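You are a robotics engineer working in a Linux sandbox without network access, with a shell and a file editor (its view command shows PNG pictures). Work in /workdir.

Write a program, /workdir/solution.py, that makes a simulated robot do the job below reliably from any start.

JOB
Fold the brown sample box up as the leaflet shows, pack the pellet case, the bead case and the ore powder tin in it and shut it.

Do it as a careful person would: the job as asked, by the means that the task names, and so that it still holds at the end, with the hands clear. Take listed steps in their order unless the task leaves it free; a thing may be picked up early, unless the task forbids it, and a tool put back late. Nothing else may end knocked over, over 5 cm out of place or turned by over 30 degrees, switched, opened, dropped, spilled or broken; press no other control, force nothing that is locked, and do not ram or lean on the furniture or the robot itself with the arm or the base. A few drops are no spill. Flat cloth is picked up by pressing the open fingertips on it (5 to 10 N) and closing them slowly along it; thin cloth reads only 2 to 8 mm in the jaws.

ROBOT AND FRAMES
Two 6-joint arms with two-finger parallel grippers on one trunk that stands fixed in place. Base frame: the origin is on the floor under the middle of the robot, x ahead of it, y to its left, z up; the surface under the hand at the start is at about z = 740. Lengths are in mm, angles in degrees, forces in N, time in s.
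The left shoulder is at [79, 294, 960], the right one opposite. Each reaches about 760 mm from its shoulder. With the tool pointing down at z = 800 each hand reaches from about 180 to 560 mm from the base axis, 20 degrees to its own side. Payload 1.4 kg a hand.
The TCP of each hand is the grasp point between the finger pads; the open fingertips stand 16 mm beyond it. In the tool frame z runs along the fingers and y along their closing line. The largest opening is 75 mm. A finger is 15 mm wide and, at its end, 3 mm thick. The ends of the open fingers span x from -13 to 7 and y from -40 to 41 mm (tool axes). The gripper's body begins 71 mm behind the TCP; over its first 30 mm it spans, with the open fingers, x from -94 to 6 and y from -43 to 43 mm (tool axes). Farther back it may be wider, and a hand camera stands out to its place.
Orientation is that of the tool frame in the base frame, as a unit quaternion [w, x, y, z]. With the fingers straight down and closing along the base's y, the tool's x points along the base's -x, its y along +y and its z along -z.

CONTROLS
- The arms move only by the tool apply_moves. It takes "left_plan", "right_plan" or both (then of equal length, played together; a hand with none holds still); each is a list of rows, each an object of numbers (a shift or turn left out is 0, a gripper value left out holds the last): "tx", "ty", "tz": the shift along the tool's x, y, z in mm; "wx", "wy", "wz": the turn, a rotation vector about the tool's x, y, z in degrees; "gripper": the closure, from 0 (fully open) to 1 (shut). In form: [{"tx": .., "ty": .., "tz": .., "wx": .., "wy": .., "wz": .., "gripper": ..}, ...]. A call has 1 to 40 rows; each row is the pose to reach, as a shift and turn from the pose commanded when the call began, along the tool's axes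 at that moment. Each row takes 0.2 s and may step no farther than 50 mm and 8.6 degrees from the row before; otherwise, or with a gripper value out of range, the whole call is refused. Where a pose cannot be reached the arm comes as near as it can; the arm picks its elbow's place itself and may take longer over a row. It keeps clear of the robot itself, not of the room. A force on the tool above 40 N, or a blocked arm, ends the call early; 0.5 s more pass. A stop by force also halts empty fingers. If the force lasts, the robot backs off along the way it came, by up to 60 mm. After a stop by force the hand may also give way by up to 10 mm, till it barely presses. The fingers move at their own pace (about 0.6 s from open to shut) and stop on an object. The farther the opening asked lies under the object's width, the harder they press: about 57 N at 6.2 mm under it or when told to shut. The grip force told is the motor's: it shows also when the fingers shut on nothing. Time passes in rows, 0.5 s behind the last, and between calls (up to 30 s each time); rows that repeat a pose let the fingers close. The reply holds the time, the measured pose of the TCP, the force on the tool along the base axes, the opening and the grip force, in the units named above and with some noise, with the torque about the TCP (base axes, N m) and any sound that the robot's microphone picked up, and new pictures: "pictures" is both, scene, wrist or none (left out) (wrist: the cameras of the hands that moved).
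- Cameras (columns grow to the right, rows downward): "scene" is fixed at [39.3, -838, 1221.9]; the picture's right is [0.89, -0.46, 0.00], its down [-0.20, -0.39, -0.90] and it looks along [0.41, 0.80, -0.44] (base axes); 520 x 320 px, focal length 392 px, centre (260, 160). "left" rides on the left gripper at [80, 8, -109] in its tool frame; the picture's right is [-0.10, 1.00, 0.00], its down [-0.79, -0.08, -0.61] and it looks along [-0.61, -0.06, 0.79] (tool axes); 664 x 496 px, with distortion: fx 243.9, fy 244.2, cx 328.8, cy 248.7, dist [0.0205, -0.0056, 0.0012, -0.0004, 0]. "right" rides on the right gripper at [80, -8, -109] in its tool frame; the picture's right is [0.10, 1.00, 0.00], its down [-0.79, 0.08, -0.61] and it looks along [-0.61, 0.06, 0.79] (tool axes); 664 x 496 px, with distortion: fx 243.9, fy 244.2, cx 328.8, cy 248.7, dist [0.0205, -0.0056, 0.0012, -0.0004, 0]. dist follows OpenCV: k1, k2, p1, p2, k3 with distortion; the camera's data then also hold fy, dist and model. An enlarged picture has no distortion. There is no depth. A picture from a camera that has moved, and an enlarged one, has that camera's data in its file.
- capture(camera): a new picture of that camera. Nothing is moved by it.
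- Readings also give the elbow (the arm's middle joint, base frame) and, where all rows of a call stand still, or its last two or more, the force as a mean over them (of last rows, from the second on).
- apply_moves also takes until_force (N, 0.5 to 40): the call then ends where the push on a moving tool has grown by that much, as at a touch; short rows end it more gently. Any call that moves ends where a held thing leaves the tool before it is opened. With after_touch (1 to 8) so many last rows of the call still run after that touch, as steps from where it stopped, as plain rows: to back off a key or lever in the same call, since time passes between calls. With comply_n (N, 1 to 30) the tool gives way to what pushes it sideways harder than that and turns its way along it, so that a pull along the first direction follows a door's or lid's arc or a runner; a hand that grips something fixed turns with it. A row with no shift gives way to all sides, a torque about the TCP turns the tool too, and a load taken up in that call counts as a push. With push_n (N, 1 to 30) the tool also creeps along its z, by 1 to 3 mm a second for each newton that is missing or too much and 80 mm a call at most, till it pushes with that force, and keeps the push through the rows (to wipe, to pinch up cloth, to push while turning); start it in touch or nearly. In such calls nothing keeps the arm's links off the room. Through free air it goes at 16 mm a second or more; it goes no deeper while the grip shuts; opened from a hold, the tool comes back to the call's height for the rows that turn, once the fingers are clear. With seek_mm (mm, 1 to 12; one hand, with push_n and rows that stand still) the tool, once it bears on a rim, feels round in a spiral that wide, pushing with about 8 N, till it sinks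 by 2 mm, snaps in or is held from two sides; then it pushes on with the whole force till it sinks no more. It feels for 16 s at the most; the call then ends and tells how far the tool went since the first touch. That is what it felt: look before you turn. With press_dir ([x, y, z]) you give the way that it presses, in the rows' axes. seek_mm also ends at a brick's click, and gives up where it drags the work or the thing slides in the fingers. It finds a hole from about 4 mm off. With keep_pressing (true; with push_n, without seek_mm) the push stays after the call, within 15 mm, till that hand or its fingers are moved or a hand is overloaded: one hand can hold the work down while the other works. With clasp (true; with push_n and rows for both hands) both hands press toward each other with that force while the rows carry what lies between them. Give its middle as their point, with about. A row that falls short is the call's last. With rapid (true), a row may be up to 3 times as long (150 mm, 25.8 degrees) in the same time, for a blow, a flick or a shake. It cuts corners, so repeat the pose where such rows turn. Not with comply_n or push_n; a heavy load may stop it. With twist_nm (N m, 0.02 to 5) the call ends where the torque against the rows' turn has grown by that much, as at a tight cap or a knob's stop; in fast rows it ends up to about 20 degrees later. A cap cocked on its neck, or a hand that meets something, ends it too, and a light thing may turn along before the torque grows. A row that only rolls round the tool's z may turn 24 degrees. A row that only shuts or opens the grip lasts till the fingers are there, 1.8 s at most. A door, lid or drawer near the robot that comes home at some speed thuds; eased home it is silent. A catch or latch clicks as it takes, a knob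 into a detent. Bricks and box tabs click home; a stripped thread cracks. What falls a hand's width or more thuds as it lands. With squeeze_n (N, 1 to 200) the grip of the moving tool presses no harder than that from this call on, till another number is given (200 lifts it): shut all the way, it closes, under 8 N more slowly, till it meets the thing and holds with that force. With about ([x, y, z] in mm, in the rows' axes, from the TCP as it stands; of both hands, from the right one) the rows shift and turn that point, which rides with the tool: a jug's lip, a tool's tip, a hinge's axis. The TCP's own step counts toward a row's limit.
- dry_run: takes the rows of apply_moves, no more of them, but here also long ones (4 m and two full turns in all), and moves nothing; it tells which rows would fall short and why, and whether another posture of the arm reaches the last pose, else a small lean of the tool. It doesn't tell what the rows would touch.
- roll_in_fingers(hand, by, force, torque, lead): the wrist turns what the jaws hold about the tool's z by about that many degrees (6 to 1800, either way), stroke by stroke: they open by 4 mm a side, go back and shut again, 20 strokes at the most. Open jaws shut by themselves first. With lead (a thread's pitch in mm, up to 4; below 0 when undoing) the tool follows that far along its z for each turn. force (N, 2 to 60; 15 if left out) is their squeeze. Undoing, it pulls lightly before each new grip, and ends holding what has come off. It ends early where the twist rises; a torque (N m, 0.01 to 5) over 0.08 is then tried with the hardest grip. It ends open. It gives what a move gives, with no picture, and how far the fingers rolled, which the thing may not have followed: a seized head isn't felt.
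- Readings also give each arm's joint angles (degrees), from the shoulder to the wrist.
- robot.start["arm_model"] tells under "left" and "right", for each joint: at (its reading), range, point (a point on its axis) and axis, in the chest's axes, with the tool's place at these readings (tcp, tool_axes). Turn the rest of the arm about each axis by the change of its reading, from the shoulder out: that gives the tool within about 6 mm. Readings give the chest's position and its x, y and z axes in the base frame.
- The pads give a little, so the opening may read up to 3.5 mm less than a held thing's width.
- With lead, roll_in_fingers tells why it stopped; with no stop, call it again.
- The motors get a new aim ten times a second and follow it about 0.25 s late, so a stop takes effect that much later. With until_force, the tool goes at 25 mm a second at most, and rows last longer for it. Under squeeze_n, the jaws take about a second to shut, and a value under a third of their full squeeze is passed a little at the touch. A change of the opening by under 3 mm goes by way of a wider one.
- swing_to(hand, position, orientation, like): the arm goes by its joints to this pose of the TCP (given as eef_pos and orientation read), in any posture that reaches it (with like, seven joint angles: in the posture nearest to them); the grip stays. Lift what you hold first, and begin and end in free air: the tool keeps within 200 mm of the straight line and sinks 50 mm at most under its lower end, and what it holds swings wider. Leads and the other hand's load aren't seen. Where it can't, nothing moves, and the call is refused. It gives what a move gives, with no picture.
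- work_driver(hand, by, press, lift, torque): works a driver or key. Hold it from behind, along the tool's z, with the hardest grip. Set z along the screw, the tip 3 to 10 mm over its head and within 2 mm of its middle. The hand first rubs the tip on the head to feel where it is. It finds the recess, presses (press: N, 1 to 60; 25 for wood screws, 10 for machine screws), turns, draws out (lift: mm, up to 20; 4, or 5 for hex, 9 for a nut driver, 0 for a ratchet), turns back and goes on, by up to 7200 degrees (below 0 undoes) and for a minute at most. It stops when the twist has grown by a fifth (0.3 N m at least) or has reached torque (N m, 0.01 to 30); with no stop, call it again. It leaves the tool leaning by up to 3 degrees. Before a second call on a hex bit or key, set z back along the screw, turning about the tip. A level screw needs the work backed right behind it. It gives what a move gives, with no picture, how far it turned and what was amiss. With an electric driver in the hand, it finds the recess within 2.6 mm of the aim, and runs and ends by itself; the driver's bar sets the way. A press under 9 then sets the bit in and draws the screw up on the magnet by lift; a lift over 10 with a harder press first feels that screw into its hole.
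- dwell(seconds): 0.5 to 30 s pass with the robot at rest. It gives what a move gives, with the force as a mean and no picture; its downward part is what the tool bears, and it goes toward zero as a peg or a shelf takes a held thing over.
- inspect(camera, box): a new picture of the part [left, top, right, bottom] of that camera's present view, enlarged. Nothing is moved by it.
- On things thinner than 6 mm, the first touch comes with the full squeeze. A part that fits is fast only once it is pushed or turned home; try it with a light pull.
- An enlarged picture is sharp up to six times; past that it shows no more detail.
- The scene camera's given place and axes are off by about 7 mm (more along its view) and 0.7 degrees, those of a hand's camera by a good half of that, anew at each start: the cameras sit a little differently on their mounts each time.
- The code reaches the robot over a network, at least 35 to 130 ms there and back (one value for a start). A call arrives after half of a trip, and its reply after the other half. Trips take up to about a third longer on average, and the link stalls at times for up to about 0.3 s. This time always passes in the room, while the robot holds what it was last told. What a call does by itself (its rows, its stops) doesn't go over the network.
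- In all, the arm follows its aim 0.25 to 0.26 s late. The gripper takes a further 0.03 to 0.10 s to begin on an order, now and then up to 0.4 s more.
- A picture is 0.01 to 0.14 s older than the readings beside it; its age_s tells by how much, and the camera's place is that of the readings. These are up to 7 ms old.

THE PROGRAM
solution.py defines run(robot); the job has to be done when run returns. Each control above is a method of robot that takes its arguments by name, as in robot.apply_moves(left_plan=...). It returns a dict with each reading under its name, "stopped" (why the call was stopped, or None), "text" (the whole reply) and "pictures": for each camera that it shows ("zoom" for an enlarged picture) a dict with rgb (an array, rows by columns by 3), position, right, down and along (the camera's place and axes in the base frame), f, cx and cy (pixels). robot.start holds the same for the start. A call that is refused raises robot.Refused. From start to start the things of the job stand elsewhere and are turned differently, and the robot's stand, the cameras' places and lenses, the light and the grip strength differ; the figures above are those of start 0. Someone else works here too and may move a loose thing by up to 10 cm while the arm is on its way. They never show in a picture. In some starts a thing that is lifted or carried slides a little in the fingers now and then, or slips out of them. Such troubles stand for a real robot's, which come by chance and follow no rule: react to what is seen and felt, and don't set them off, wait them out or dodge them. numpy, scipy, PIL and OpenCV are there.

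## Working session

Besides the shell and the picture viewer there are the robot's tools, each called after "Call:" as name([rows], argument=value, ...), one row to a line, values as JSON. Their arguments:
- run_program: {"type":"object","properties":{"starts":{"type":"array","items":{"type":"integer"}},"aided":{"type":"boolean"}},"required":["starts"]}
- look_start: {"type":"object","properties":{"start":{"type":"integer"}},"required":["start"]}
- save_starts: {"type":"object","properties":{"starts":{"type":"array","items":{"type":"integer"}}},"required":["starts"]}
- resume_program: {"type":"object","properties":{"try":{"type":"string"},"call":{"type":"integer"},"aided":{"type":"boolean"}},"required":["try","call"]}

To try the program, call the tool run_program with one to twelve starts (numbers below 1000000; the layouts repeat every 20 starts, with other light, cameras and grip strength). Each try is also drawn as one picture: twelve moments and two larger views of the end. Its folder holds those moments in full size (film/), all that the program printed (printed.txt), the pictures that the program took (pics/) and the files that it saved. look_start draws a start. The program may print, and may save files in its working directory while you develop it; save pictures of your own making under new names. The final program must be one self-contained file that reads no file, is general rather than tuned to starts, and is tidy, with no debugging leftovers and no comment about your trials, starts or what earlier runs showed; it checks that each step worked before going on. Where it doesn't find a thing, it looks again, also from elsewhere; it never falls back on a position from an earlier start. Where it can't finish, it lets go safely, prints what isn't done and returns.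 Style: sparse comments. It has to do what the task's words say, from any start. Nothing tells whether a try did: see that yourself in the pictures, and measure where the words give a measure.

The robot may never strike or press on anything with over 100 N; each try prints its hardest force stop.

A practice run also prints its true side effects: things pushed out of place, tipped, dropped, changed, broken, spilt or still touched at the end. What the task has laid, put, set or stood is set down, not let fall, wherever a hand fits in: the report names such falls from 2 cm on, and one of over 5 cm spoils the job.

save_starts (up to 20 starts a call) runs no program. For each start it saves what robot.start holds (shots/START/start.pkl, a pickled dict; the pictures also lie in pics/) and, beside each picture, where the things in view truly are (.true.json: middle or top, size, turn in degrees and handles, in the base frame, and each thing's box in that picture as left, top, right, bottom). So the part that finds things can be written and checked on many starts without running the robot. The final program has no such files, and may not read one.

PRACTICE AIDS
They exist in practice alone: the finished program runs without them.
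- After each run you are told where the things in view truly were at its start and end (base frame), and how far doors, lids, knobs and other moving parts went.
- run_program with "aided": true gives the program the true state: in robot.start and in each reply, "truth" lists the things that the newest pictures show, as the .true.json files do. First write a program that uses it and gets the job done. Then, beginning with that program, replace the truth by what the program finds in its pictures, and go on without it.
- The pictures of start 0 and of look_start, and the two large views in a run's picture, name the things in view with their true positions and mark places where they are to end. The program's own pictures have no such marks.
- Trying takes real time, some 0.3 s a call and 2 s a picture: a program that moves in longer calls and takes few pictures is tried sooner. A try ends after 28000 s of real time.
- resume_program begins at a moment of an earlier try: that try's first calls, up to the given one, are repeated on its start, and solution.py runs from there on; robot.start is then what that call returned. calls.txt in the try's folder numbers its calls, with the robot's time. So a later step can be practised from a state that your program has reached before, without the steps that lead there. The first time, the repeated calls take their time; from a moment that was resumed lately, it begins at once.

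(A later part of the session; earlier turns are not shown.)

```bash
cd /workdir && cat src/dd_track.py && sed -n 80,140p exp/dev.py
```

```text
def panel_bounds(corners):
    """Half planes (a, b, c) whose common part is the panel."""
    corners = np.array(corners, float)
    steps = np.roll(corners, -1, axis=0) - corners
    normals = steps[:, ::-1] * (1, -1) / np.linalg.norm(steps, axis=1)[:, None]
    return np.resize(np.column_stack([normals, -(normals @ corners.T).max(1)]), (8, 3))


def panel_corners(angles):
    return np.array([apply(T, np.pad(np.resize(PANELS[name][3], (8, 2)), ((0, 0), (0, 1)))) for name, T in folded(angles).items()])


LID_RESTS = np.vstack([(89, 92), np.linspace((50, 55), (44, 1), 14), np.linspace((44, -2), (1, -2), 18)])
BOUNDS = np.array([panel_bounds(panel[3]) for panel in PANELS.values()])
RIMS = {name: [np.pad(part, ((0, 0), (0, 1))) for part in along_edges(np.array(panel[3], float), 5)] for name, panel in PANELS.items()}


class Sighting:
    """Measures the partly folded box in one picture."""

    def __init__(self, view):
        self.view, soft = view, view.soft
        self.card = np.where(is_card(soft), 1, -1.0 * (is_table(soft) | (soft.min(2) > 90))).astype(np.float32)
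        self.slopes = [cv2.Sobel(np.log(soft + 12), cv2.CV_32F, 1 - k, k) / 8 for k in (0, 1)]

    def depths(self, frames, points):
        """Where the line of sight through each point first meets a panel, as a share of the way to the point."""
        back = np.array([inverse(T)[:3] for T in frames.values()])
        eye = back @ self.view.pose[:, 3]
        rays = np.einsum("pij,nj->npi", back[:, :, :3], points - self.view.pose[:3, 3])
        share = (CARD / 2 - eye[:, 2]) / (rays[..., 2] + 1e-9)
        spots = eye[:, :2] + rays[..., :2] * share[..., None]
        within = (np.einsum("pkj,npj->npk", BOUNDS[..., :2], spots) + BOUNDS[..., 2] < 0.5).all(2)
        return np.where(within & (share > 0), share, np.inf).min(1)

    def rims(self, box, angles, names):
        """Points along the rims of those panels, and how the camera sees them."""
        frames = {name: box @ T for name, T in folded(angles).items()}
        T = np.concatenate([[frames[name]] * len(RIMS[name][0]) for name in names])
        flat, tangents = (np.vstack([RIMS[name][k] for name in names]) for k in (0, 1))
        middle = np.einsum("nij,nj->ni", T[:, :3, :3], flat + CARD / 2 * Z) + T[:, :3, 3]
        tangents, normals = np.einsum("nij,nj->ni", T[:, :3, :3], tangents), T[:, :3, 2]
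        outward, sight = np.cross(tangents, normals), middle - self.view.pose[:3, 3]
        distance = np.linalg.norm(sight, axis=1)
        aside = np.cross(tangents, sight)
        sense = np.sign((aside * outward).sum(1))[:, None]
        length = np.linalg.norm(aside, axis=1)
        aside *= sense / length[:, None]
        skin = normals * np.sign((aside * normals).sum(1))[:, None] * CARD / 2
        beyond = middle + skin + aside * (1 + distance[:, None] / 80)
        seen = (self.depths(frames, middle + skin) > 1 - 4 / distance) & self.view.shows(self.view.project(middle))
        return SimpleNamespace(outer=middle + skin, inner=middle - skin, within=middle - 4 * outward, beyond=beyond,
                               tangents=tangents * np.sign((sight * normals).sum(1))[:, None], weight=seen * length / distance ** 2,
                               free=seen & np.isinf(self.depths(frames, beyond)),
                               panel=np.concatenate([[name] * len(RIMS[name][0]) for name in names]))

    def support(self, box, angles, names):
        """How well the picture bears out those panels' rims."""
        rims = self.rims(box, angles, names)
        normals = self.view.project(rims.beyond) - self.view.project(rims.outer)
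        normals /= np.linalg.norm(normals, axis=1, keepdims=True) + 1e-9
        both = np.array([rims.outer, rims.inner])
        slope = sum(self.view.sample(self.slopes[k], both) * normals[:, k, None] for k in (0, 1))
        edge = np.tanh(np.abs(slope).mean(2) / 0.05).mean(0)
        within, beyond = self.view.sample(self.card, np.array([rims.within, rims.beyond]))
        worth = np.maximum(within, 0) * (edge - 0.4) + np.minimum(within, 0) - 0.5 * rims.free * np.maximum(beyond, 0)
        return rims.weight @ worth

    def scan(self, box, angles, name, hinges):
        """The best support for a panel and those that hang on it, and the angles of the given hinges among them."""
        most = 70 if name in ("top", "inner") and angles["front"] < 80 else 112
        names, choices = borne_by(name, hinges), np.arange(-30.5 if name.endswith(" ear") else 0.5, most, 1.5)
        peaks = [(0.0, {})]
        if name in hinges:
            supports = ndimage.gaussian_filter1d([self.support(box, {**angles, name: choice}, names) for choice in choices], 0.7)
            supports -= 1e-4 * np.minimum(np.abs(choices - angles[name]), 20)
            tops = np.flatnonzero(supports == ndimage.maximum_filter1d(supports, 5))
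            peaks = [(supports[k], {name: float(choices[k])}) for k in sorted(tops, key=lambda k: -supports[k])[:3]]
        results = []
        for support, found in peaks:
            for child in hinges:
                if PANELS[child][0] in names:
                    more, others = self.scan(box, {**angles, **found}, child, hinges)
                    support, found = support + more, {**found, **others}
            results.append((support, found))
        return max(results, key=lambda result: result[0])

    def cover(self, corners):
        """By how much card outweighs all else where panels with these corners would show."""
        card = self.card[::3, ::3]
        shape = np.zeros(card.shape, np.uint8)
        for panel in np.int32(self.view.project(corners) / 3):
            cv2.fillConvexPoly(shape, panel, 1)
        return card[shape > 0].sum()

    def search(self, box, angles):
        """The place near the given one where the box covers most card."""
        corners = panel_corners(angles)
        for step, count in ((22, 6), (8, 2)):
            shifts = np.arange(-count, count + 1) * step
            places = (box @ pose(about(Z, yaw * step), (u, v, 0)) for u in shifts for v in shifts for yaw in (-1, -0.5, 0, 0.5, 1))
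            box = max(places, key=lambda place: self.cover(apply(place, corners)))
        return box

    def search_lid(self, box, angles):
        """Of the ways in which the back wall and the lid can come to rest, the one that covers most card."""
        choices = ({**angles, "back": back, "lid": lid} for back, lid in LID_RESTS)
        return max(choices, key=lambda choice: self.cover(apply(box, panel_corners(choice))))

    def fit(self, box, angles, names, reaches, loose=()):
        """Draws the outline of those panels to where card meets table: place, angles, share of the outline found, doubt in mm."""
        camera = self.view.pose
        spread = np.r_[15, 15, 4, 0.7, 0.7, 0.7, 0.2, 0.2, 0.2, [5 if name in loose else 2 if angles[name] else 0.2 for name in HINGES]]

        def state(x):
            x = x * spread
            return box @ nudge((x[0], x[1], 0, 0, 0, x[2])), camera @ nudge(x[3:9]) @ inverse(camera), {
                name: angles[name] + change for name, change in zip(HINGES, x[9:])}

        def frames(x):
            place, error, bent = state(x)
            return {name: error @ place @ T for name, T in folded(bent).items()}
        x, steps = np.zeros(len(spread)), np.eye(len(spread))
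        for reach in reaches:
            place, error, bent = state(x)
            rims = self.rims(error @ place, bent, names)
            if rims.free.sum() < 10:
                return box, angles, 0.0, np.inf
            points, panels = rims.outer[rims.free], rims.panel[rims.free]
            pixels, normals, gaps, good = card_border(self.view, camera, points, rims.tangents[rims.free], reach)
            now, J = frames(x), []
            for step in steps:
                then, moved = frames(x + step / 100), points.copy()
                for name in set(panels):
                    moved[panels == name] = apply(then[name] @ inverse(now[name]), points[panels == name])
                J.append(((self.view.project(moved) - pixels) * normals).sum(1) * 100)
            J, change, left = np.array(J), np.zeros(len(x)), gaps
            for scale in np.linspace(reach, max(0.7, reach / 8), 8):
                weights = good / (1 + (left / scale) ** 2) ** 2 / (2 * scale) ** 2
                information = (J * weights) @ J.T + steps
                change = np.linalg.solve(information, (J * weights) @ gaps - x)
                left = gaps - change @ J
            x += change
        within, beyond = self.view.sample(self.card, np.array([rims.within, rims.beyond]))[:, rims.free]
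        found = good & (np.abs(left) < 2)
        missed = ~found & ((within < -0.5) | (beyond > 0.5))
        doubt = np.sqrt(np.diag(np.linalg.inv(information))[:3]) * spread[:3] * (1, 1, 2)
        place, _, bent = state(x)
        return place, {name: angles[name] and bent[name] for name in HINGES}, found.sum() / (found.sum() + missed.sum() + 3), doubt.max()

    def measure(self, box, angles, hinges):
        """Place, angles, share of the outline found and doubt; the given hinges may have moved by any amount."""
        steady, reaches = borne_by("floor", hinges), (24, 14, 8, 4)
        place, _, share, doubt = self.fit(box, angles, steady, reaches)
        if doubt > 4:
            steady = list(PANELS)
            place, _, share, _ = self.fit(box, angles, steady, reaches)
        if share < 0.75:
            other, _, better, _ = self.fit(self.search(box, angles), angles, steady, reaches)
            place = other if better > share + 0.1 else place
        scanned = hinges
        if "back" in hinges:
            angles, scanned = self.search_lid(place, angles), ()
        return self.fit(place, {**angles, **self.scan(place, angles, "floor", scanned)[1]}, list(PANELS), (6, 3, 2), hinges)
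            if c.split(':')[0] in PEEK: peek(job, PEEK[c.split(':')[0]])
    def dev_look(self, hand):
        v = look(self, hand); spy = self.robot; job = JOB[0]
        v.rec = dict(view=plain(v, {}), rgb=cv2.imencode('.png', np.uint8(np.clip(v.rgb + 0.5, 0, 255)))[1], hand=hand, box=job.box, angles=dict(job.angles), hinges=None, truth=dict(spy.truth), fresh=list(spy.fresh), where=caller())
        pickle.dump(v.rec, open(f'obs_{spy.n}.pkl', 'wb')); LAST[:] = [v.rec]; del v.rec
        return v
    LAST = []
    def dev_measure(self, box, angles, hinges):
        r = B, A, share, doubt = measure(self, box, angles, hinges); spy = JOB[0].body.robot; b = spy.fresh.get('box')
        LAST[0]['hinges'] = hinges; pickle.dump(LAST[0], open(f'obs_{spy.n}.pkl', 'wb'))
        err = table_place(B) - vec(*b['centre'][:2], (b['yaw'] + 360) % 360 - 180) if b else ''
        T = {n: spy.fresh[k]['now'] for n, k in NAMES.items() if k in spy.fresh}
        log(f'#{spy.n} t{spy.last["time_s"]:.0f} {caller()} {self.view.hand[0]}', table_place(B), 'e', err, f'tilt{b["tilt"]}' if b and b['tilt'] else '', f's{share:.2f} d{doubt:.1f}',
            *[f'{short(n)}={A[n]:.0f}' + (f'({T[n]:.0f})' if n in T else '') for n in HINGES if n in hinges or abs(T.get(n, A[n]) - A[n]) > 6])
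        return r
    def dev_locate(self, name, views):
        locate(self, name, views); t = self.body.robot.truth.get(name)
        log(f'#{self.body.robot.n} t{self.body.robot.last["time_s"]:.0f}', name, self.cases[name], 'e', self.cases[name][:2] - t['centre'][:2] if t else '', 'uv', apply(inverse(self.box), (*self.cases[name][:2], TABLE))[:2]); mark(self)
    def dev_solve(self, *a):
        t0 = time.process_time(); r = take(self, *a); log('calib', r[1][-1], 'miss', r[2], f'{time.process_time() - t0:.0f}s'); return r
    def dev_init(self, robot):
        if FROM:
            self.__dict__.update(loads(glob.glob(f'/workdir/runs/{FROM[0]}*/state_{FROM[1]}.pkl')[0]).__dict__); self.body.robot = Spy(robot, FROM[1])
        else: init(self, Spy(robot))
        JOB[:] = [self]
    observe = Bench.observe
    def dev_observe(self, *a, **k):
        r = observe(self, *a, **k); mark(self); return r
    Body.play, Sighting.measure, Body.look, Bench.locate, Bench.__init__, Calibration.solve, Bench.observe = dev_play, dev_measure, dev_look, dev_locate, dev_init, dev_solve, dev_observe
    order = STEPS
    def wrap(name):
        f = getattr(Packer, name)
        def wrapped(self):
            if FROM and order.index(name) < order.index(FROM[2]) or UNTIL and order.index(name) > order.index(UNTIL): return
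            mark(self); log(f'== {name} #{self.body.robot.n} t{self.body.robot.last["time_s"]:.0f} {time.strftime("%T")}', self.leaflet if name == 'clear_room' else '')
            try: return f(self)
            except Trouble:
                FAILS.append(name)
                if len(FAILS) > MAXFAIL:
                    log(traceback.format_exc()[-160:]); peek(self, 'scene'); raise Enough
                raise
        setattr(Packer, name, wrapped)
    for name in order: wrap(name)
class Enough(Exception): pass
STEPS = 'look_round clear_room look_closely raise_sides fold_ears fold_front raise_lid_rim raise_back pack shut_lid'.split()
FAILS, MAXFAIL = [], 3
real_run = run
def run(robot):
    install()
    try: real_run(robot)
    except Enough: return
    except Exception: log(traceback.format_exc()[-1500:]); return
    peek(JOB[0], 'scene'); log('END', time.strftime('%T'))
```

```bash
cd /workdir && for d in runs/06[67]_* runs/078_*; do echo -n "$d: "; awk '{if($6<29.5) printf "%s:%s(%s/%s) ",$1,substr($2,1,5),$6,$18}' $d/joints.txt; echo; done | grep "("; cat src/g_pack.py
```

```text
runs/066_start22: 354:trave(16.6/12.89) 
runs/066_start24: 413:carry(27.1/29.71) 415:carry(19.5/13.4) 421:trave(16.8/21.58) 422:trave(15.8/13.37) 427:carry(23.6/26.55) 429:carry(17.6/14.06) 
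runs/066_start27: 39:carry(27.2/27.2) 40:loose(28.6/27.2) 42:rise:(27.8/27.8) 43:rise:(27.4/27.4) 44:rise:(27.4/27.4) 45:loose(27.7/27.39) 46:rise:(28.1/28.1) 48:rise:(26.1/26.1) 49:rise:(26.5/24.01) 55:trave(26.0/25.7) 66:trave(28.1/25.7) 71:carry(25.9/11.71) 462:trave(23.0/17.5) 473:trave(24.0/17.5) 
runs/066_start28: 196:trave(28.0/26.96) 378:carry(18.4/15.96) 
runs/066_start31: 416:carry(23.2/13.38) 
runs/066_start32: 28:carry(18.7/16.98) 413:carry(24.1/22.51) 
runs/066_start37: 398:trave(28.2/28.2) 408:trave(28.2/28.2) 
runs/066_start38: 338:carry(18.4/15.77) 345:trave(17.2/13.06) 352:rise:(25.5/18.45) 355:trave(16.8/13.07) 370:carry(29.3/16.22) 
runs/066_start40: 346:trave(15.1/12.97) 
runs/078_start63: 204:trave(29.0/33.82) 


SLOTS = {"pellet case": (-36, 31, 0), "bead case": (0, -36, 0), "ore powder tin": (36, 31, 0)}
PLATFORM = vec(-200, -470, 760), vec(190, 470, 880)  # the robot's own, with the margin that it keeps


def outside_block(points, low, high):
    return np.linalg.norm(np.maximum(np.maximum(low - points, points - high), 0), axis=1)


class Packer(Folder):
    def rear_gaps(self, points):
        """How far the points are from the leaflet and from the wall behind it."""
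        behind = points - self.leaflet
        leaflet = np.maximum(behind @ vec(-cos(LEAFLET_LEAN), 0, sin(LEAFLET_LEAN)), np.abs(behind[:, 1]) - LEAFLET_WIDTH / 2)
        return np.minimum(leaflet - 5, LEAFLET_DEPTH - behind[:, 0])

    def gaps(self, points, but):
        """How far the points are from anything but the table and one case."""
        gaps = [outside_block(points, *PLATFORM), self.rear_gaps(points),
                outside_block(points, vec(0, GRID[self.table][:, 1].max() + 30, 0), vec(2000, 2000, TABLE + 50))]
        for name, place in self.cases.items():
            if name != but:
                aside = np.linalg.norm(points[:, :2] - place[:2], axis=1) - (32 if CASES[name][2] else 26)
                gaps.append(np.maximum(aside, points[:, 2] - TABLE - CASE_HEIGHT - CARD))
        for bounds, T in zip(BOUNDS, folded(self.angles).values()):
            local = apply(inverse(self.box @ T), points)
            beyond = np.maximum((local[:, :2] @ bounds[:, :2].T + bounds[:, 2]).max(1), 0)
            gaps.append(np.hypot(beyond, local[:, 2] - CARD / 2) + 8 * (T[2, 2] > 0.99))
        return np.min(gaps, axis=0)

    def room(self, way, but):
        centres, radii = way.balls()
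        return (self.gaps(centres, but) - radii).min()

    def bearing(self, place):
        """A place's distance and heading from the left arm's base."""
        away = place[:2] - self.arms["left"].chain.points[0][:2]
        return np.linalg.norm(away), np.degrees(np.arctan2(away[1], away[0]))

    def over_case(self, place, height, yaw, lean, width):
        x, y = place[:2] + max(0, lean - 18) / 6 * vec(cos(yaw), sin(yaw))
        return over_table(x, y, height + CARD * self.in_box(place, 85), yaw, lean, width)

    def in_box(self, place, within):
        return np.abs(apply(inverse(self.box), (place[0], place[1], TABLE)) + 4 * Y).max() < within

    def hand_yaw(self, name, place, lean, width, lying=False):
        """The best yaw for the left hand at a case's place, or None."""
        arm, outward = self.arms["left"], self.bearing(place)[1]

        def merit(yaw):
            skew = abs((yaw - place[2] + 45) % 90 - 45) if lying and CASES[name][2] else 0
            gap = self.room(self.over_case(place, 6, yaw, lean, width), name)
            return min(gap, 14) - skew / 2 - abs(yaw - outward) / 25 if gap > 0 and skew < lean - 10 else -np.inf

        def reaches(yaw, height):
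            q, miss = arm.joints_for(self.over_case(place, height, yaw, lean, width).T, vec(-outward, 50, 70, 60, 90, yaw - outward))
            return miss < 1 + height / 20 and self.rear_gaps(arm.chain.forward(q)[1][3:5]).min() > 70
        for value, yaw in sorted(((merit(yaw), yaw) for yaw in outward + np.arange(-104, 105, 4)), reverse=True):
            if value > -np.inf and reaches(yaw, 6) and reaches(yaw, 90):
                return yaw
        return None

    def plan_carry(self, name, spots, leans):
        """The first of the spots to which the case can be taken: the spot, the hand's lean and its yaws here and there."""
        for lean in leans:
            here = self.hand_yaw(name, self.cases[name], lean, OPEN, lying=True)
            for spot in spots if here is not None else ():
                there = self.hand_yaw(name, spot, lean, 64)
                if there is not None:
                    return spot, lean, here, there
        return None

    def on_case(self, name, place):
        """The waypoint with the shut fingertips on a case's lid."""
        distance, heading = self.bearing(place)
        lean = np.interp(distance, (450, 620, 660, 710), (20, 38, 42, 52))
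        ways = [Way(pose(R, (*place[:2], TABLE + CASE_HEIGHT + CARD * self.in_box(place, 85))), 0)
                for R in (aim(heading, lean), aim(heading, lean + 8, heading - 50), aim(-90, 22, 180))]
        return max(ways, key=lambda way: min(5, self.room(way, name)) - round(self.arms["left"].reach(way.T)[1]))

    def draw_near(self, name, spots):
        """Slides a case to one of the spots, with the fingertips pressed on its lid."""
        here = vec(*self.cases[name][:2], TABLE)
        spot = max(spots, key=lambda spot: min(34, self.gaps(np.linspace(here, spot, 7)[1:] + 9 * Z, name).min()))
        first, last, pull = self.on_case(name, here), self.on_case(name, spot), 2 * unit(spot - here) - 5 * Z
        self.go("left", [first.moved(10 * Z), first.moved(force=-5 * Z), first.moved(force=pull), last.moved(force=pull),
                         last.moved(force=-3 * Z), last.moved(10 * Z), last.moved(72 * Z)])
        self.locate(name, [self.body.look("left")])

    def bring(self, name, spots):
        """Takes a case to one of the spots, if need be by way of a place within easy reach."""
        for _ in range(6):
            direct, expected = self.plan_carry(name, spots, (18, 30)), self.cases[name]
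            handy = [spot for spot in self.free_spots(name, 540, 60 - 3 * self.attempt) if np.linalg.norm((spot - expected)[:2]) > 30][:60]
            handy = spots if self.locked and self.in_box(expected, 85) else handy
            if not direct and not handy:
                raise Trouble(f"there is no room for the {name}")
            plan = direct or self.plan_carry(name, handy, (30, 40, 48))
            hover = self.over_case(expected, 90, plan[2], plan[1], OPEN) if plan else self.on_case(name, expected).moved(72 * Z)
            self.travel(hover)
            self.locate(name, [self.body.look("left")])
            if np.linalg.norm((self.cases[name] - expected)[:2]) < 10:
                if apart(self.arms["left"].way.T, hover.T)[0] > 6:
                    self.travel(hover)
                if plan:
                    self.carry(name, *plan)
                else:
                    self.draw_near(name, handy)
                if direct:
                    return
        raise Trouble(f"the hand does not get at the {name}")

    def carry(self, name, spot, lean, here, there):
        place = self.cases[name]
        self.go("left", [self.over_case(place, height, here, lean, OPEN) for height in (35, 6)])
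        self.go("left", self.arms["left"].way.moved(width=0), hold=3, squeeze_n=30)
        self.check_grip("left", name, 42, 71)
        ends = [self.over_case(end, 0, yaw, lean, 0) for end, yaw in ((place, here), (spot, there))]
        corners = [way.T[:2, 3] for way in (ends[0], *map(self.short_of_leaflet, ends), ends[1])]
        covered = np.r_[0, np.cumsum(np.linalg.norm(np.diff(corners, axis=0), axis=1) + 1e-3)]
        route = []
        for share in np.linspace(0, 1, int(max(covered[-1] / 36, abs(there - here) / 10)) + 2):
            x, y = (np.interp(share * covered[-1], covered, values) for values in np.transpose(corners))
            route.append(over_table(x, y, 76 if self.in_box((x, y), 185) else 34, here + share * (there - here), lean, 0))
        self.carrying = True
        self.go("left", route, speed=95)
        self.carrying = self.arms["left"].width > 42
        self.check_grip("left", name, 42, 71)
        down = self.over_case(spot, 5, there, lean, 0)
        self.go("left", [down.moved(12 * Z), down.moved(5 * Z), down.moved(force=-2 * Z)], hold=1)
        self.carrying = False
        opened = down.moved(2 * Z, min(OPEN, self.arms["left"].width + 14))
        self.go("left", [opened, opened, opened.moved(90 * Z)])
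        self.locate(name, [self.body.look("left")])

    def free_spots(self, name, farthest, room):
        """Places on the table with that much room, within that reach of the left arm, the nearest to the case first."""
        spots = GRID[::3, ::3][ndimage.distance_transform_edt(self.table)[::3, ::3] * CELL > 38]
        away = np.linalg.norm((spots - self.arms["left"].chain.points[0])[:, :2], axis=1)
        free = (away > 230) & (away < farthest) & (self.gaps(spots + 9 * Z, name) > room)
        cost = np.linalg.norm(spots[:, :2] - self.cases[name][:2], axis=1) + 3 * np.maximum(away - 490, 0)
        return [spots[k] for k in cost.argsort() if free[k]]

    def clear_room(self):
        """Moves aside the cases that lie where the blank is to be folded, and draws the blank there."""
        nearest, farthest, y = self.place("far side")
        goal = on_table(((nearest + farthest) / 2, y, 0))

        def in_the_way(place, margin=0):
            def gap(box):
                return -cv2.pointPolygonTest(np.float32(OUTLINE), apply(inverse(box), (place[0], place[1], TABLE))[:2], True)
            u, v = place[:2] - goal[:2, 3]
            swept = min(gap(blend(self.box, goal, share)) for share in (0.25, 0.5, 0.75))
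            return swept < 30 + margin or gap(goal) < 52 + margin or (abs(u - 20) < 75 + margin and v < 292 + margin)
        for name in 2 * list(CASES):
            if in_the_way(self.cases[name]):
                self.bring(name, [spot for spot in self.free_spots(name, 620, 46) if spot[1] > y and not in_the_way(spot, 8)][:30])
        self.travel(PARKED["left"])
        self.settle(nearest, farthest, y)

    def pack(self):
        for name in 3 * list(SLOTS):
            if not self.in_box(self.cases[name], 47):
                self.settle(*self.place("back"), slack=15)
                self.bring(name, [apply(self.box, SLOTS[name])])
                self.travel(self.vantage("left"))
                self.observe("left")
        view = self.body.look("left")
        for name in CASES:
            self.locate(name, [view])
            if not self.in_box(self.cases[name], 47):
                raise Trouble(f"the {name} does not lie in the box")


def run(robot):
    job = Packer(robot)
    steps = {"finding the things": job.look_round, "making room": job.clear_room, "measuring the blank": job.look_closely,
             "raising the sides": job.raise_sides, "folding the ears in": job.fold_ears, "locking the front wall": job.fold_front,
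             "raising the wings and flap": job.raise_lid_rim, "raising the back wall": job.raise_back,
             "packing the cases": job.pack, "shutting the lid": job.shut_lid}
    for done, (title, step) in enumerate(steps.items()):
        for job.attempt in range(6):
            try:
                step()
                break
            except (Trouble, ValueError) as trouble:
                print(f"While {title}: {trouble}.")
                job.let_go()
        else:
            print("Not done:", ", ".join(list(steps)[done:]))
            return
    print("The box is folded, packed and shut.")
```

```bash
cd /workdir && cat > tools/jj.sh <<'E'
#!/bin/bash
awk -v a=$2 -v b=$3 -v h=$4 '$1>=a && $1<=b && $3==h {printf "%s %s q:",$1,$2; for(i=4;i<10;i++) printf " %s",$i; printf " | sent-q:"; for(i=4;i<10;i++) printf " %.1f",$(i+6)-$i; printf " | want-q:"; for(i=4;i<10;i++) printf " %.1f",$(i+12)-$i; printf " | head:"; for(i=22;i<28;i++) printf " %.0f",$i; print ""}' /workdir/runs/$1/joints.txt
E
chmod +x tools/jj.sh; tools/jj.sh 078_start77 231 251 left; for d in runs/078_* runs/067_*; do echo "$d"; grep -E "roll_over|press_tabs|heard|left the tool" $d/all.txt | sed -n 3,9p | cut -c1-130 | sed 's/send:333 >> //' | awk '{$2=""; print}' | head -6; done 2>/dev/null | head -90
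```

```text
231 fold_front:1368 q: 47.9 38.8 68.0 66.1 91.7 10.6 | sent-q: 0.2 1.0 -0.8 0.5 0.2 -0.5 | want-q: 0.0 0.2 -0.3 0.1 -0.1 -0.1 | head: 1 1 -1 1 1 -1
234 roll_over:1315 q: 35.3 -9.8 152.0 1.0 61.4 -58.8 | sent-q: -0.3 -0.5 0.5 -0.5 -0.4 -0.2 | want-q: -0.0 0.2 0.1 -0.1 -0.1 0.2 | head: -1 -1 1 -1 -1 -1
235 roll_over:1316 q: 64.8 24.7 119.5 10.9 98.4 -39.3 | sent-q: 0.5 1.4 -0.7 -0.8 -1.8 0.3 | want-q: -0.0 0.1 -0.5 -1.1 -0.1 -0.1 | head: 1 1 -1 1 1 1
236 roll_over:1318 q: 56.0 41.5 94.4 51.3 89.3 -116.5 | sent-q: -1.1 2.3 0.1 1.9 1.5 0.5 | want-q: -0.2 0.4 -0.6 -2.5 -0.3 0.0 | head: -1 1 -1 1 1 -1
238 press_tabs:1340 q: 55.7 43.8 94.8 47.2 87.7 -117.6 | sent-q: -0.3 0.1 -0.1 -0.2 0.0 0.1 | want-q: -1.0 -1.0 -0.5 0.2 1.8 1.1 | head: -1 -1 -1 1 1 1
239 press_tabs:1341 q: 55.6 43.8 94.8 48.0 88.2 -119.1 | sent-q: -1.4 0.1 -0.5 -1.4 1.7 2.9 | want-q: -1.1 -0.6 -0.4 -1.1 1.4 2.6 | head: -1 1 -0 -1 1 1
240 press_tabs:1342 q: 55.0 43.9 95.1 47.4 86.5 -117.7 | sent-q: -0.8 4.0 1.4 -0.9 0.2 1.3 | want-q: -0.5 -0.7 -0.7 -0.5 3.1 1.2 | head: -1 1 -0 -1 1 1
241 press_tabs:1343 q: 54.6 43.8 95.0 47.0 89.4 -114.6 | sent-q: -0.4 0.1 -0.8 -0.4 0.5 -1.6 | want-q: -0.1 -0.6 -0.6 -0.1 0.2 -1.9 | head: -1 1 -0 -1 1 1
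242 press_tabs:1340 q: 54.8 44.2 95.1 47.5 88.0 -114.4 | sent-q: 0.1 0.7 0.3 0.3 -0.7 -1.9 | want-q: -0.1 -1.5 -0.8 -0.0 1.5 -2.1 | head: 1 -1 -1 1 0 1
243 press_tabs:1341 q: 54.7 43.9 95.1 47.2 86.8 -118.0 | sent-q: -0.5 -0.0 -0.8 -0.6 3.1 1.8 | want-q: -0.2 -0.7 -0.7 -0.3 2.8 1.5 | head: -1 1 -0 -1 1 1
244 press_tabs:1342 q: 54.7 44.2 95.1 47.4 86.7 -118.0 | sent-q: -0.5 3.7 1.4 -0.9 0.0 1.6 | want-q: -0.2 -1.0 -0.7 -0.5 2.9 1.5 | head: -1 1 -0 -1 1 1
245 press_tabs:1343 q: 54.5 44.1 94.8 47.2 89.3 -114.7 | sent-q: -0.3 -0.2 -0.5 -0.6 0.6 -1.5 | want-q: -0.0 -0.9 -0.4 -0.3 0.3 -1.8 | head: -1 1 -0 -1 1 1
246 press_tabs:1340 q: 54.9 44.2 95.4 47.2 88.0 -114.2 | sent-q: -0.0 1.3 0.4 0.6 -1.1 -2.1 | want-q: -0.2 -1.5 -1.1 0.2 1.5 -2.3 | head: 1 -1 -1 1 0 1
247 press_tabs:1341 q: 54.9 43.8 95.1 47.1 86.0 -121.7 | sent-q: -0.7 0.1 -0.8 -0.5 3.9 5.5 | want-q: -0.4 -0.6 -0.7 -0.2 3.6 5.2 | head: -1 1 -0 -1 1 1
248 press_tabs:1342 q: 55.0 44.2 95.1 46.9 86.2 -118.6 | sent-q: -0.8 3.7 1.4 -0.4 0.5 2.2 | want-q: -0.5 -1.0 -0.7 0.0 3.4 2.1 | head: -1 1 -0 -1 1 1
249 press_tabs:1343 q: 54.6 44.2 94.6 47.2 89.6 -114.8 | sent-q: -0.4 -0.3 -0.3 -0.6 0.3 -1.4 | want-q: -0.1 -1.0 -0.2 -0.3 -0.0 -1.7 | head: -1 1 -0 -1 1 1
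250 press_tabs:1347 q: 54.6 44.2 94.1 47.3 89.7 -114.5 | sent-q: -0.4 -0.3 0.2 -0.7 0.2 -1.7 | want-q: -0.1 -1.0 0.3 -0.4 -0.1 -2.0 | head: -1 1 -0 -1 1 1
251 rise:955 q: 54.3 34.9 87.5 62.1 90.0 -114.6 | sent-q: -0.3 -0.8 -0.6 0.5 -0.0 -1.6 | want-q: -0.1 -0.1 -0.2 0.2 -0.3 -1.9 | head: -1 -1 -1 1 1 1
runs/078_start60
#192  roll_over:1318 l [-37.9 82.4 26.6] e [-10. 8.8 0.4] r3 F [ 2. 3. -5.] w 38.1 g 1 ft [-4. 1. 4.]
#193  press_tabs:1340 l [-35.7 83.2 18.8] e [-14.5 3.3 -0.3] r3 F [ 3. 0. -11.] w 31.4 g 10 ft [-3. 2. 10.]
#194  press_tabs:1341 l [-35.6 77.2 20.1] e [-16.1 -4. 4. ] r5 F [ 4. 1. -7.] w 10.0 g 54 ft [-4. 2. 6.]
#195  click, click']
#195  press_tabs:1342 l [-36.8 78.2 7.6] e [-17.4 -3. -8.5] r3 F [ 2. 1. -15.] w 13.3 g 9 ft [-1. -0. 13.]
#196  press_tabs:1343 l [-25.6 85.2 8.1] e [-6.1 4. -7.9] r2 F [1. 0. 0.] w 30.3 g 0 ft [-2. 2. -0.]
runs/078_start62
#214  roll_over:1318 l [-38.5 81.6 29.8] e [-10.5 7.9 3.7] r3 F [ 2. 3. -6.] w 37.6 g 1 ft [-4. 1. 4.]
#215  press_tabs:1340 l [-36.3 82.9 20.8] e [-15.1 3. 1.7] r3 F [ 3. 0. -12.] w 30.8 g 11 ft [-4. 3. 12.]
#216  press_tabs:1341 l [-35. 78.7 23. ] e [-15.5 -2.5 7. ] r4 F [ 4. 0. -9.] w 11.4 g 55 ft [-5. 3. 9.]
#217  click, click']
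#217  press_tabs:1342 l [-36.1 79.6 13. ] e [-16.6 -1.6 -3.1] r3 F [ 3. 1. -19.] w 14.8 g 10 ft [-1. 1. 15.]
#218  press_tabs:1343 l [-23.4 82.1 13.5] e [-3.9 0.9 -2.6] r3 F [ 1. 0. -1.] w 29.6 g 0 ft [ 0. -1. 0.]
runs/078_start63
runs/078_start65
#228  roll_over:1318 l [-35.3 81.3 24.8] e [-7.4 7.6 -1.4] r3 F [ 1. 3. -5.] w 38.0 g 1 ft [-4. 2. 4.]
#229  press_tabs:1340 l [-33.5 81.8 16.5] e [-12.3 1.9 -2.6] r2 F [ 2. 0. -9.] w 31.6 g 8 ft [-3. 1. 9.]
#230  press_tabs:1341 l [-33. 76.2 18.1] e [-13.5 -5. 2. ] r3 F [ 3. 1. -6.] w 10.4 g 51 ft [-6. 4. 4.]
#231  press_tabs:1342 l [-34.4 77.5 7. ] e [-15. -3.7 -9. ] r3 F [ 2. 1. -15.] w 12.0 g 9 ft [-1. -1. 13.]
#232  press_tabs:1343 l [-24.6 83.2 8. ] e [-5.2 2. -8.1] r1 F [0. 1. 1.] w 29.6 g 0 ft [ 2. -2. 0.]
#233  click, click']
runs/078_start68
#212  roll_over:1318 l [-39.7 83.3 25.2] e [-11.7 9.7 -1. ] r3 F [ 2. 3. -4.] w 38.1 g 1 ft [-5. 1. 4.]
#213  press_tabs:1340 l [-36.7 81.9 17.7] e [-15.6 2. -1.4] r3 F [ 3. 0. -10.] w 31.1 g 8 ft [-1. -0. 9.]
#214  press_tabs:1341 l [-38.5 76.5 19.2] e [-19. -4.7 3.1] r2 F [ 4. 1. -7.] w 12.6 g 44 ft [-6. 3. 4.]
#215  click, click']
#215  press_tabs:1342 l [-38.6 76. 8.1] e [-19.2 -5.1 -8. ] r3 F [ 2. 2. -16.] w 14.3 g 10 ft [-1. 1. 12.]
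#216  press_tabs:1343 l [-26.9 83.8 8.7] e [-7.4 2.6 -7.4] r2 F [1. 0. 1.] w 30.2 g 0 ft [-1. 1. -0.]
runs/078_start69
#229  roll_over:1318 l [-35.4 81.3 27.2] e [-7.5 7.7 1.1] r2 F [ 2. 2. -5.] w 37.7 g 0 ft [-2. 0. 4.]
#230  press_tabs:1340 l [-33.5 83.8 20.2] e [-12.4 3.9 1. ] r3 F [ 3. -1. -11.] w 30.2 g 2 ft [-3. 2. 8.]
#231  press_tabs:1341 l [-31.7 79.2 22.2] e [-12.3 -2. 6.1] r4 F [ 4. -1. -9.] w 10.4 g 57 ft [-6. 5. 7.]
#232  press_tabs:1342 l [-34.5 77.7 17.6] e [-15. -3.5 1.6] r4 F [ 3. 0. -20.] w 11.2 g 11 ft [-2. 0. 17.]
#233  press_tabs:1343 l [-21.5 80.7 13.6] e [-2. -0.5 -2.5] r1 F [ 1. 0. -2.] w 30.4 g 0 ft [0. 0. 1.]
#234  press_tabs:1340 l [-34.6 89. 5. ] e [-13.5 9.1 -14.2] r4 F [-0. 1. -3.] w 30.4 g 0 ft [0. 1. 2.]
runs/078_start71
#263  roll_over:1318 l [-35. 80.8 27.3] e [-7.1 7.1 1.2] r2 F [ 1. 3. -4.] w 37.9 g 1 ft [-3. 0. 4.]
#264  press_tabs:1340 l [-33.2 82.1 16.8] e [-12.1 2.2 -2.3] r2 F [ 2. 0. -9.] w 31.8 g 11 ft [-2. 2. 7.]
#265  press_tabs:1341 l [-34.5 75.3 18.4] e [-15.1 -5.9 2.3] r2 F [ 4. 1. -6.] w 11.1 g 48 ft [-5. 3. 4.]
#266  press_tabs:1342 l [-36. 74.6 15.1] e [-16.5 -6.6 -0.9] r3 F [ 3. 1. -18.] w 12.1 g 11 ft [-3. 0. 17.]
#267  click, click']
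#267  press_tabs:1343 l [-23.1 82.3 13.5] e [-3.7 1.1 -2.6] r1 F [ 1. 0. -1.] w 29.9 g 0 ft [-0. 0. 1.]
runs/078_start72
#229  roll_over:1318 l [-36.3 81.7 25.9] e [-8.4 8. -0.2] r2 F [ 1. 3. -3.] w 38.2 g 1 ft [-3. 0. 5.]
#230  press_tabs:1340 l [-32.9 77.9 17.5] e [-11.8 -2. -1.6] r2 F [ 2. 1. -9.] w 29.3 g 5 ft [ 0. -2. 2.]
#231  press_tabs:1341 l [-35. 75.2 14. ] e [-15.5 -6. -2.1] r5 F [ 3. 1. -5.] w 9.6 g 51 ft [-6. 3. 2.]
#232  click, click']
#232  press_tabs:1342 l [-34.9 75.7 12.4] e [-15.5 -5.5 -3.7] r4 F [ 2. 1. -17.] w 10.8 g 12 ft [-4. 1. 16.]
#233  press_tabs:1343 l [-21.7 82.9 14.7] e [-2.2 1.7 -1.4] r0 F [ 1. 0. -0.] w 29.8 g 0 ft [-1. 1. 1.]
runs/078_start73
#222  roll_over:1318 l [-36.8 80.8 25.7] e [-8.9 7.2 -0.4] r2 F [ 1. 3. -5.] w 38.1 g 1 ft [-3. 1. 3.]
#223  press_tabs:1340 l [-34.7 83. 19.3] e [-13.6 3.1 0.2] r3 F [ 3. 0. -11.] w 30.0 g 3 ft [-2. 2. 8.]
#224  press_tabs:1341 l [-34.1 77.8 19.4] e [-14.6 -3.4 3.3] r5 F [ 4. 1. -7.] w 9.6 g 56 ft [-4. 2. 4.]
#225  click, click']
#225  press_tabs:1342 l [-34.8 76.9 16.8] e [-15.3 -4.3 0.8] r5 F [ 3. 1. -19.] w 10.8 g 11 ft [-2. -0. 16.]
#226  press_tabs:1343 l [-19.9 80.1 19. ] e [-0.4 -1.1 2.9] r1 F [ 1. 1. -1.] w 29.7 g 0 ft [-1. 0. 2.]
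runs/078_start75
#212  roll_over:1318 l [-35.4 80.1 27.2] e [-7.5 6.5 1.1] r2 F [ 1. 3. -5.] w 38.6 g 1 ft [-4. -0. 4.]
#213  press_tabs:1340 l [-33.3 80.7 15.9] e [-12.1 0.8 -3.2] r3 F [ 2. 0. -10.] w 31.7 g 11 ft [-2. 0. 9.]
#214  press_tabs:1341 l [-31.9 79.3 17.6] e [-12.4 -1.9 1.5] r6 F [ 3. -0. -7.] w 9.4 g 52 ft [-4. 2. 6.]
#215  click, click']
#215  press_tabs:1342 l [-34.7 79. 13. ] e [-15.2 -2.2 -3.1] r5 F [ 2. 1. -18.] w 11.0 g 10 ft [-2. -1. 15.]
#216  press_tabs:1343 l [-23.2 80.5 15. ] e [-3.8 -0.7 -1.1] r1 F [ 1. 0. -2.] w 30.1 g 0 ft [-2. 1. 0.]
runs/078_start77
#236  roll_over:1318 l [-37.4 82.9 26.7] e [-9.4 9.3 0.6] r4 F [ 1. 3. -5.] w 38.4 g 1 ft [-4. 1. 4.]
#237  in row 5 (left hand): the held thing left the tool; the commanded pose is now the measured one []
#238  press_tabs:1340 l [-35.4 75.3 8.2] e [-14.2 -4.6 -10.9] r2 F [ 0. 0. -1.] w 31.2 g 21 ft [0. 0. 2.]
#239  press_tabs:1341 l [-35.7 78.9 8.6] e [-16.3 -2.3 -7.5] r2 F [ 2. 1. -2.] w 14.8 g 44 ft [-4. 3. 3.]
#240  press_tabs:1342 l [-36.3 78.8 6.9] e [-16.8 -2.4 -9.2] r3 F [ 2. 1. -13.] w 16.8 g 8 ft [-1. -1. 14.]
#241  press_tabs:1343 l [-26.2 86.6 9.1] e [-6.7 5.4 -6.9] r6 F [ 1. -0. 1.] w 30.4 g 0 ft [-1. 0. -0.]
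runs/078_start78
#199  roll_over:1318 l [-34.1 80.4 28.7] e [-6.2 6.8 2.5] r2 F [ 1. 3. -5.] w 38.1 g 1 ft [-4. -0. 5.]
#200  in row 5 (left hand): the held thing left the tool; the commanded pose is now the measured one []
#201  press_tabs:1340 l [-32.9 77.5 18.5] e [-11.8 -2.4 -0.6] r3 F [0. 0. 0.] w 30.3 g 3 ft [-1. 1. -0.]
#202  press_tabs:1341 l [-31.3 75. 19. ] e [-11.8 -6.2 2.9] r3 F [ 3. 1. -5.] w 10.5 g 51 ft [-5. 3. 5.]
#203  click, click']
#203  press_tabs:1342 l [-31.2 75.7 11.7] e [-11.8 -5.5 -4.4] r3 F [ 2. 1. -16.] w 12.9 g 10 ft [-1. 1. 14.]
runs/067_start41
#220  roll_over:1306 l [-35.7 82.3 25.2] e [-7.8 8.6 -0.9] r2 F [ 1. 3. -4.] w 37.7 g 1 ft [-2. 0. 3.]
#221  roll_over:1309 l [-31.9 82.7 17.9] e [-10.8 2.8 -1.2] r3 F [ 3. -0. -10.] w 30.3 g 3 ft [-2. 0. 6.]
#222  roll_over:1310 l [-32.3 80.3 18.4] e [-12.8 -0.9 2.3] r7 F [ 3. 0. -7.] w 9.2 g 57 ft [-3. 3. 6.]
#223  >> ['heard: click, click']
#223  roll_over:1311 l [-33.9 79. 7.1] e [-14.4 -2.2 -9. ] r5 F [ 2. 1. -15.] w 12.2 g 9 ft [ 0. 1. 11.]
#224  roll_over:1312 l [-25.2 86. 7. ] e [-5.7 4.8 -9.1] r2 F [0. 0. 2.] w 30.0 g 0 ft [-0. 1. 0.]
runs/067_start43
#236  roll_over:1306 l [-38.9 85.7 26.7] e [-10.9 12.1 0.6] r5 F [ 1. 2. -3.] w 38.2 g 2 ft [-5. 2. 5.]
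#237  >> stopped in row 5 (left hand): the held thing left the tool; the commanded pose is now the measured one [
#238  >> ['left hand out of reach, approached as far as the arm can: row 1 (row 1: joint 6 at its end (1 is at t
#238  roll_over:1309 l [-40.9 79. 25.8] e [0. 0. 0.] r0 F [0. 0. 0.] w 30.3 g 3 ft [1. 1. 0.]
```

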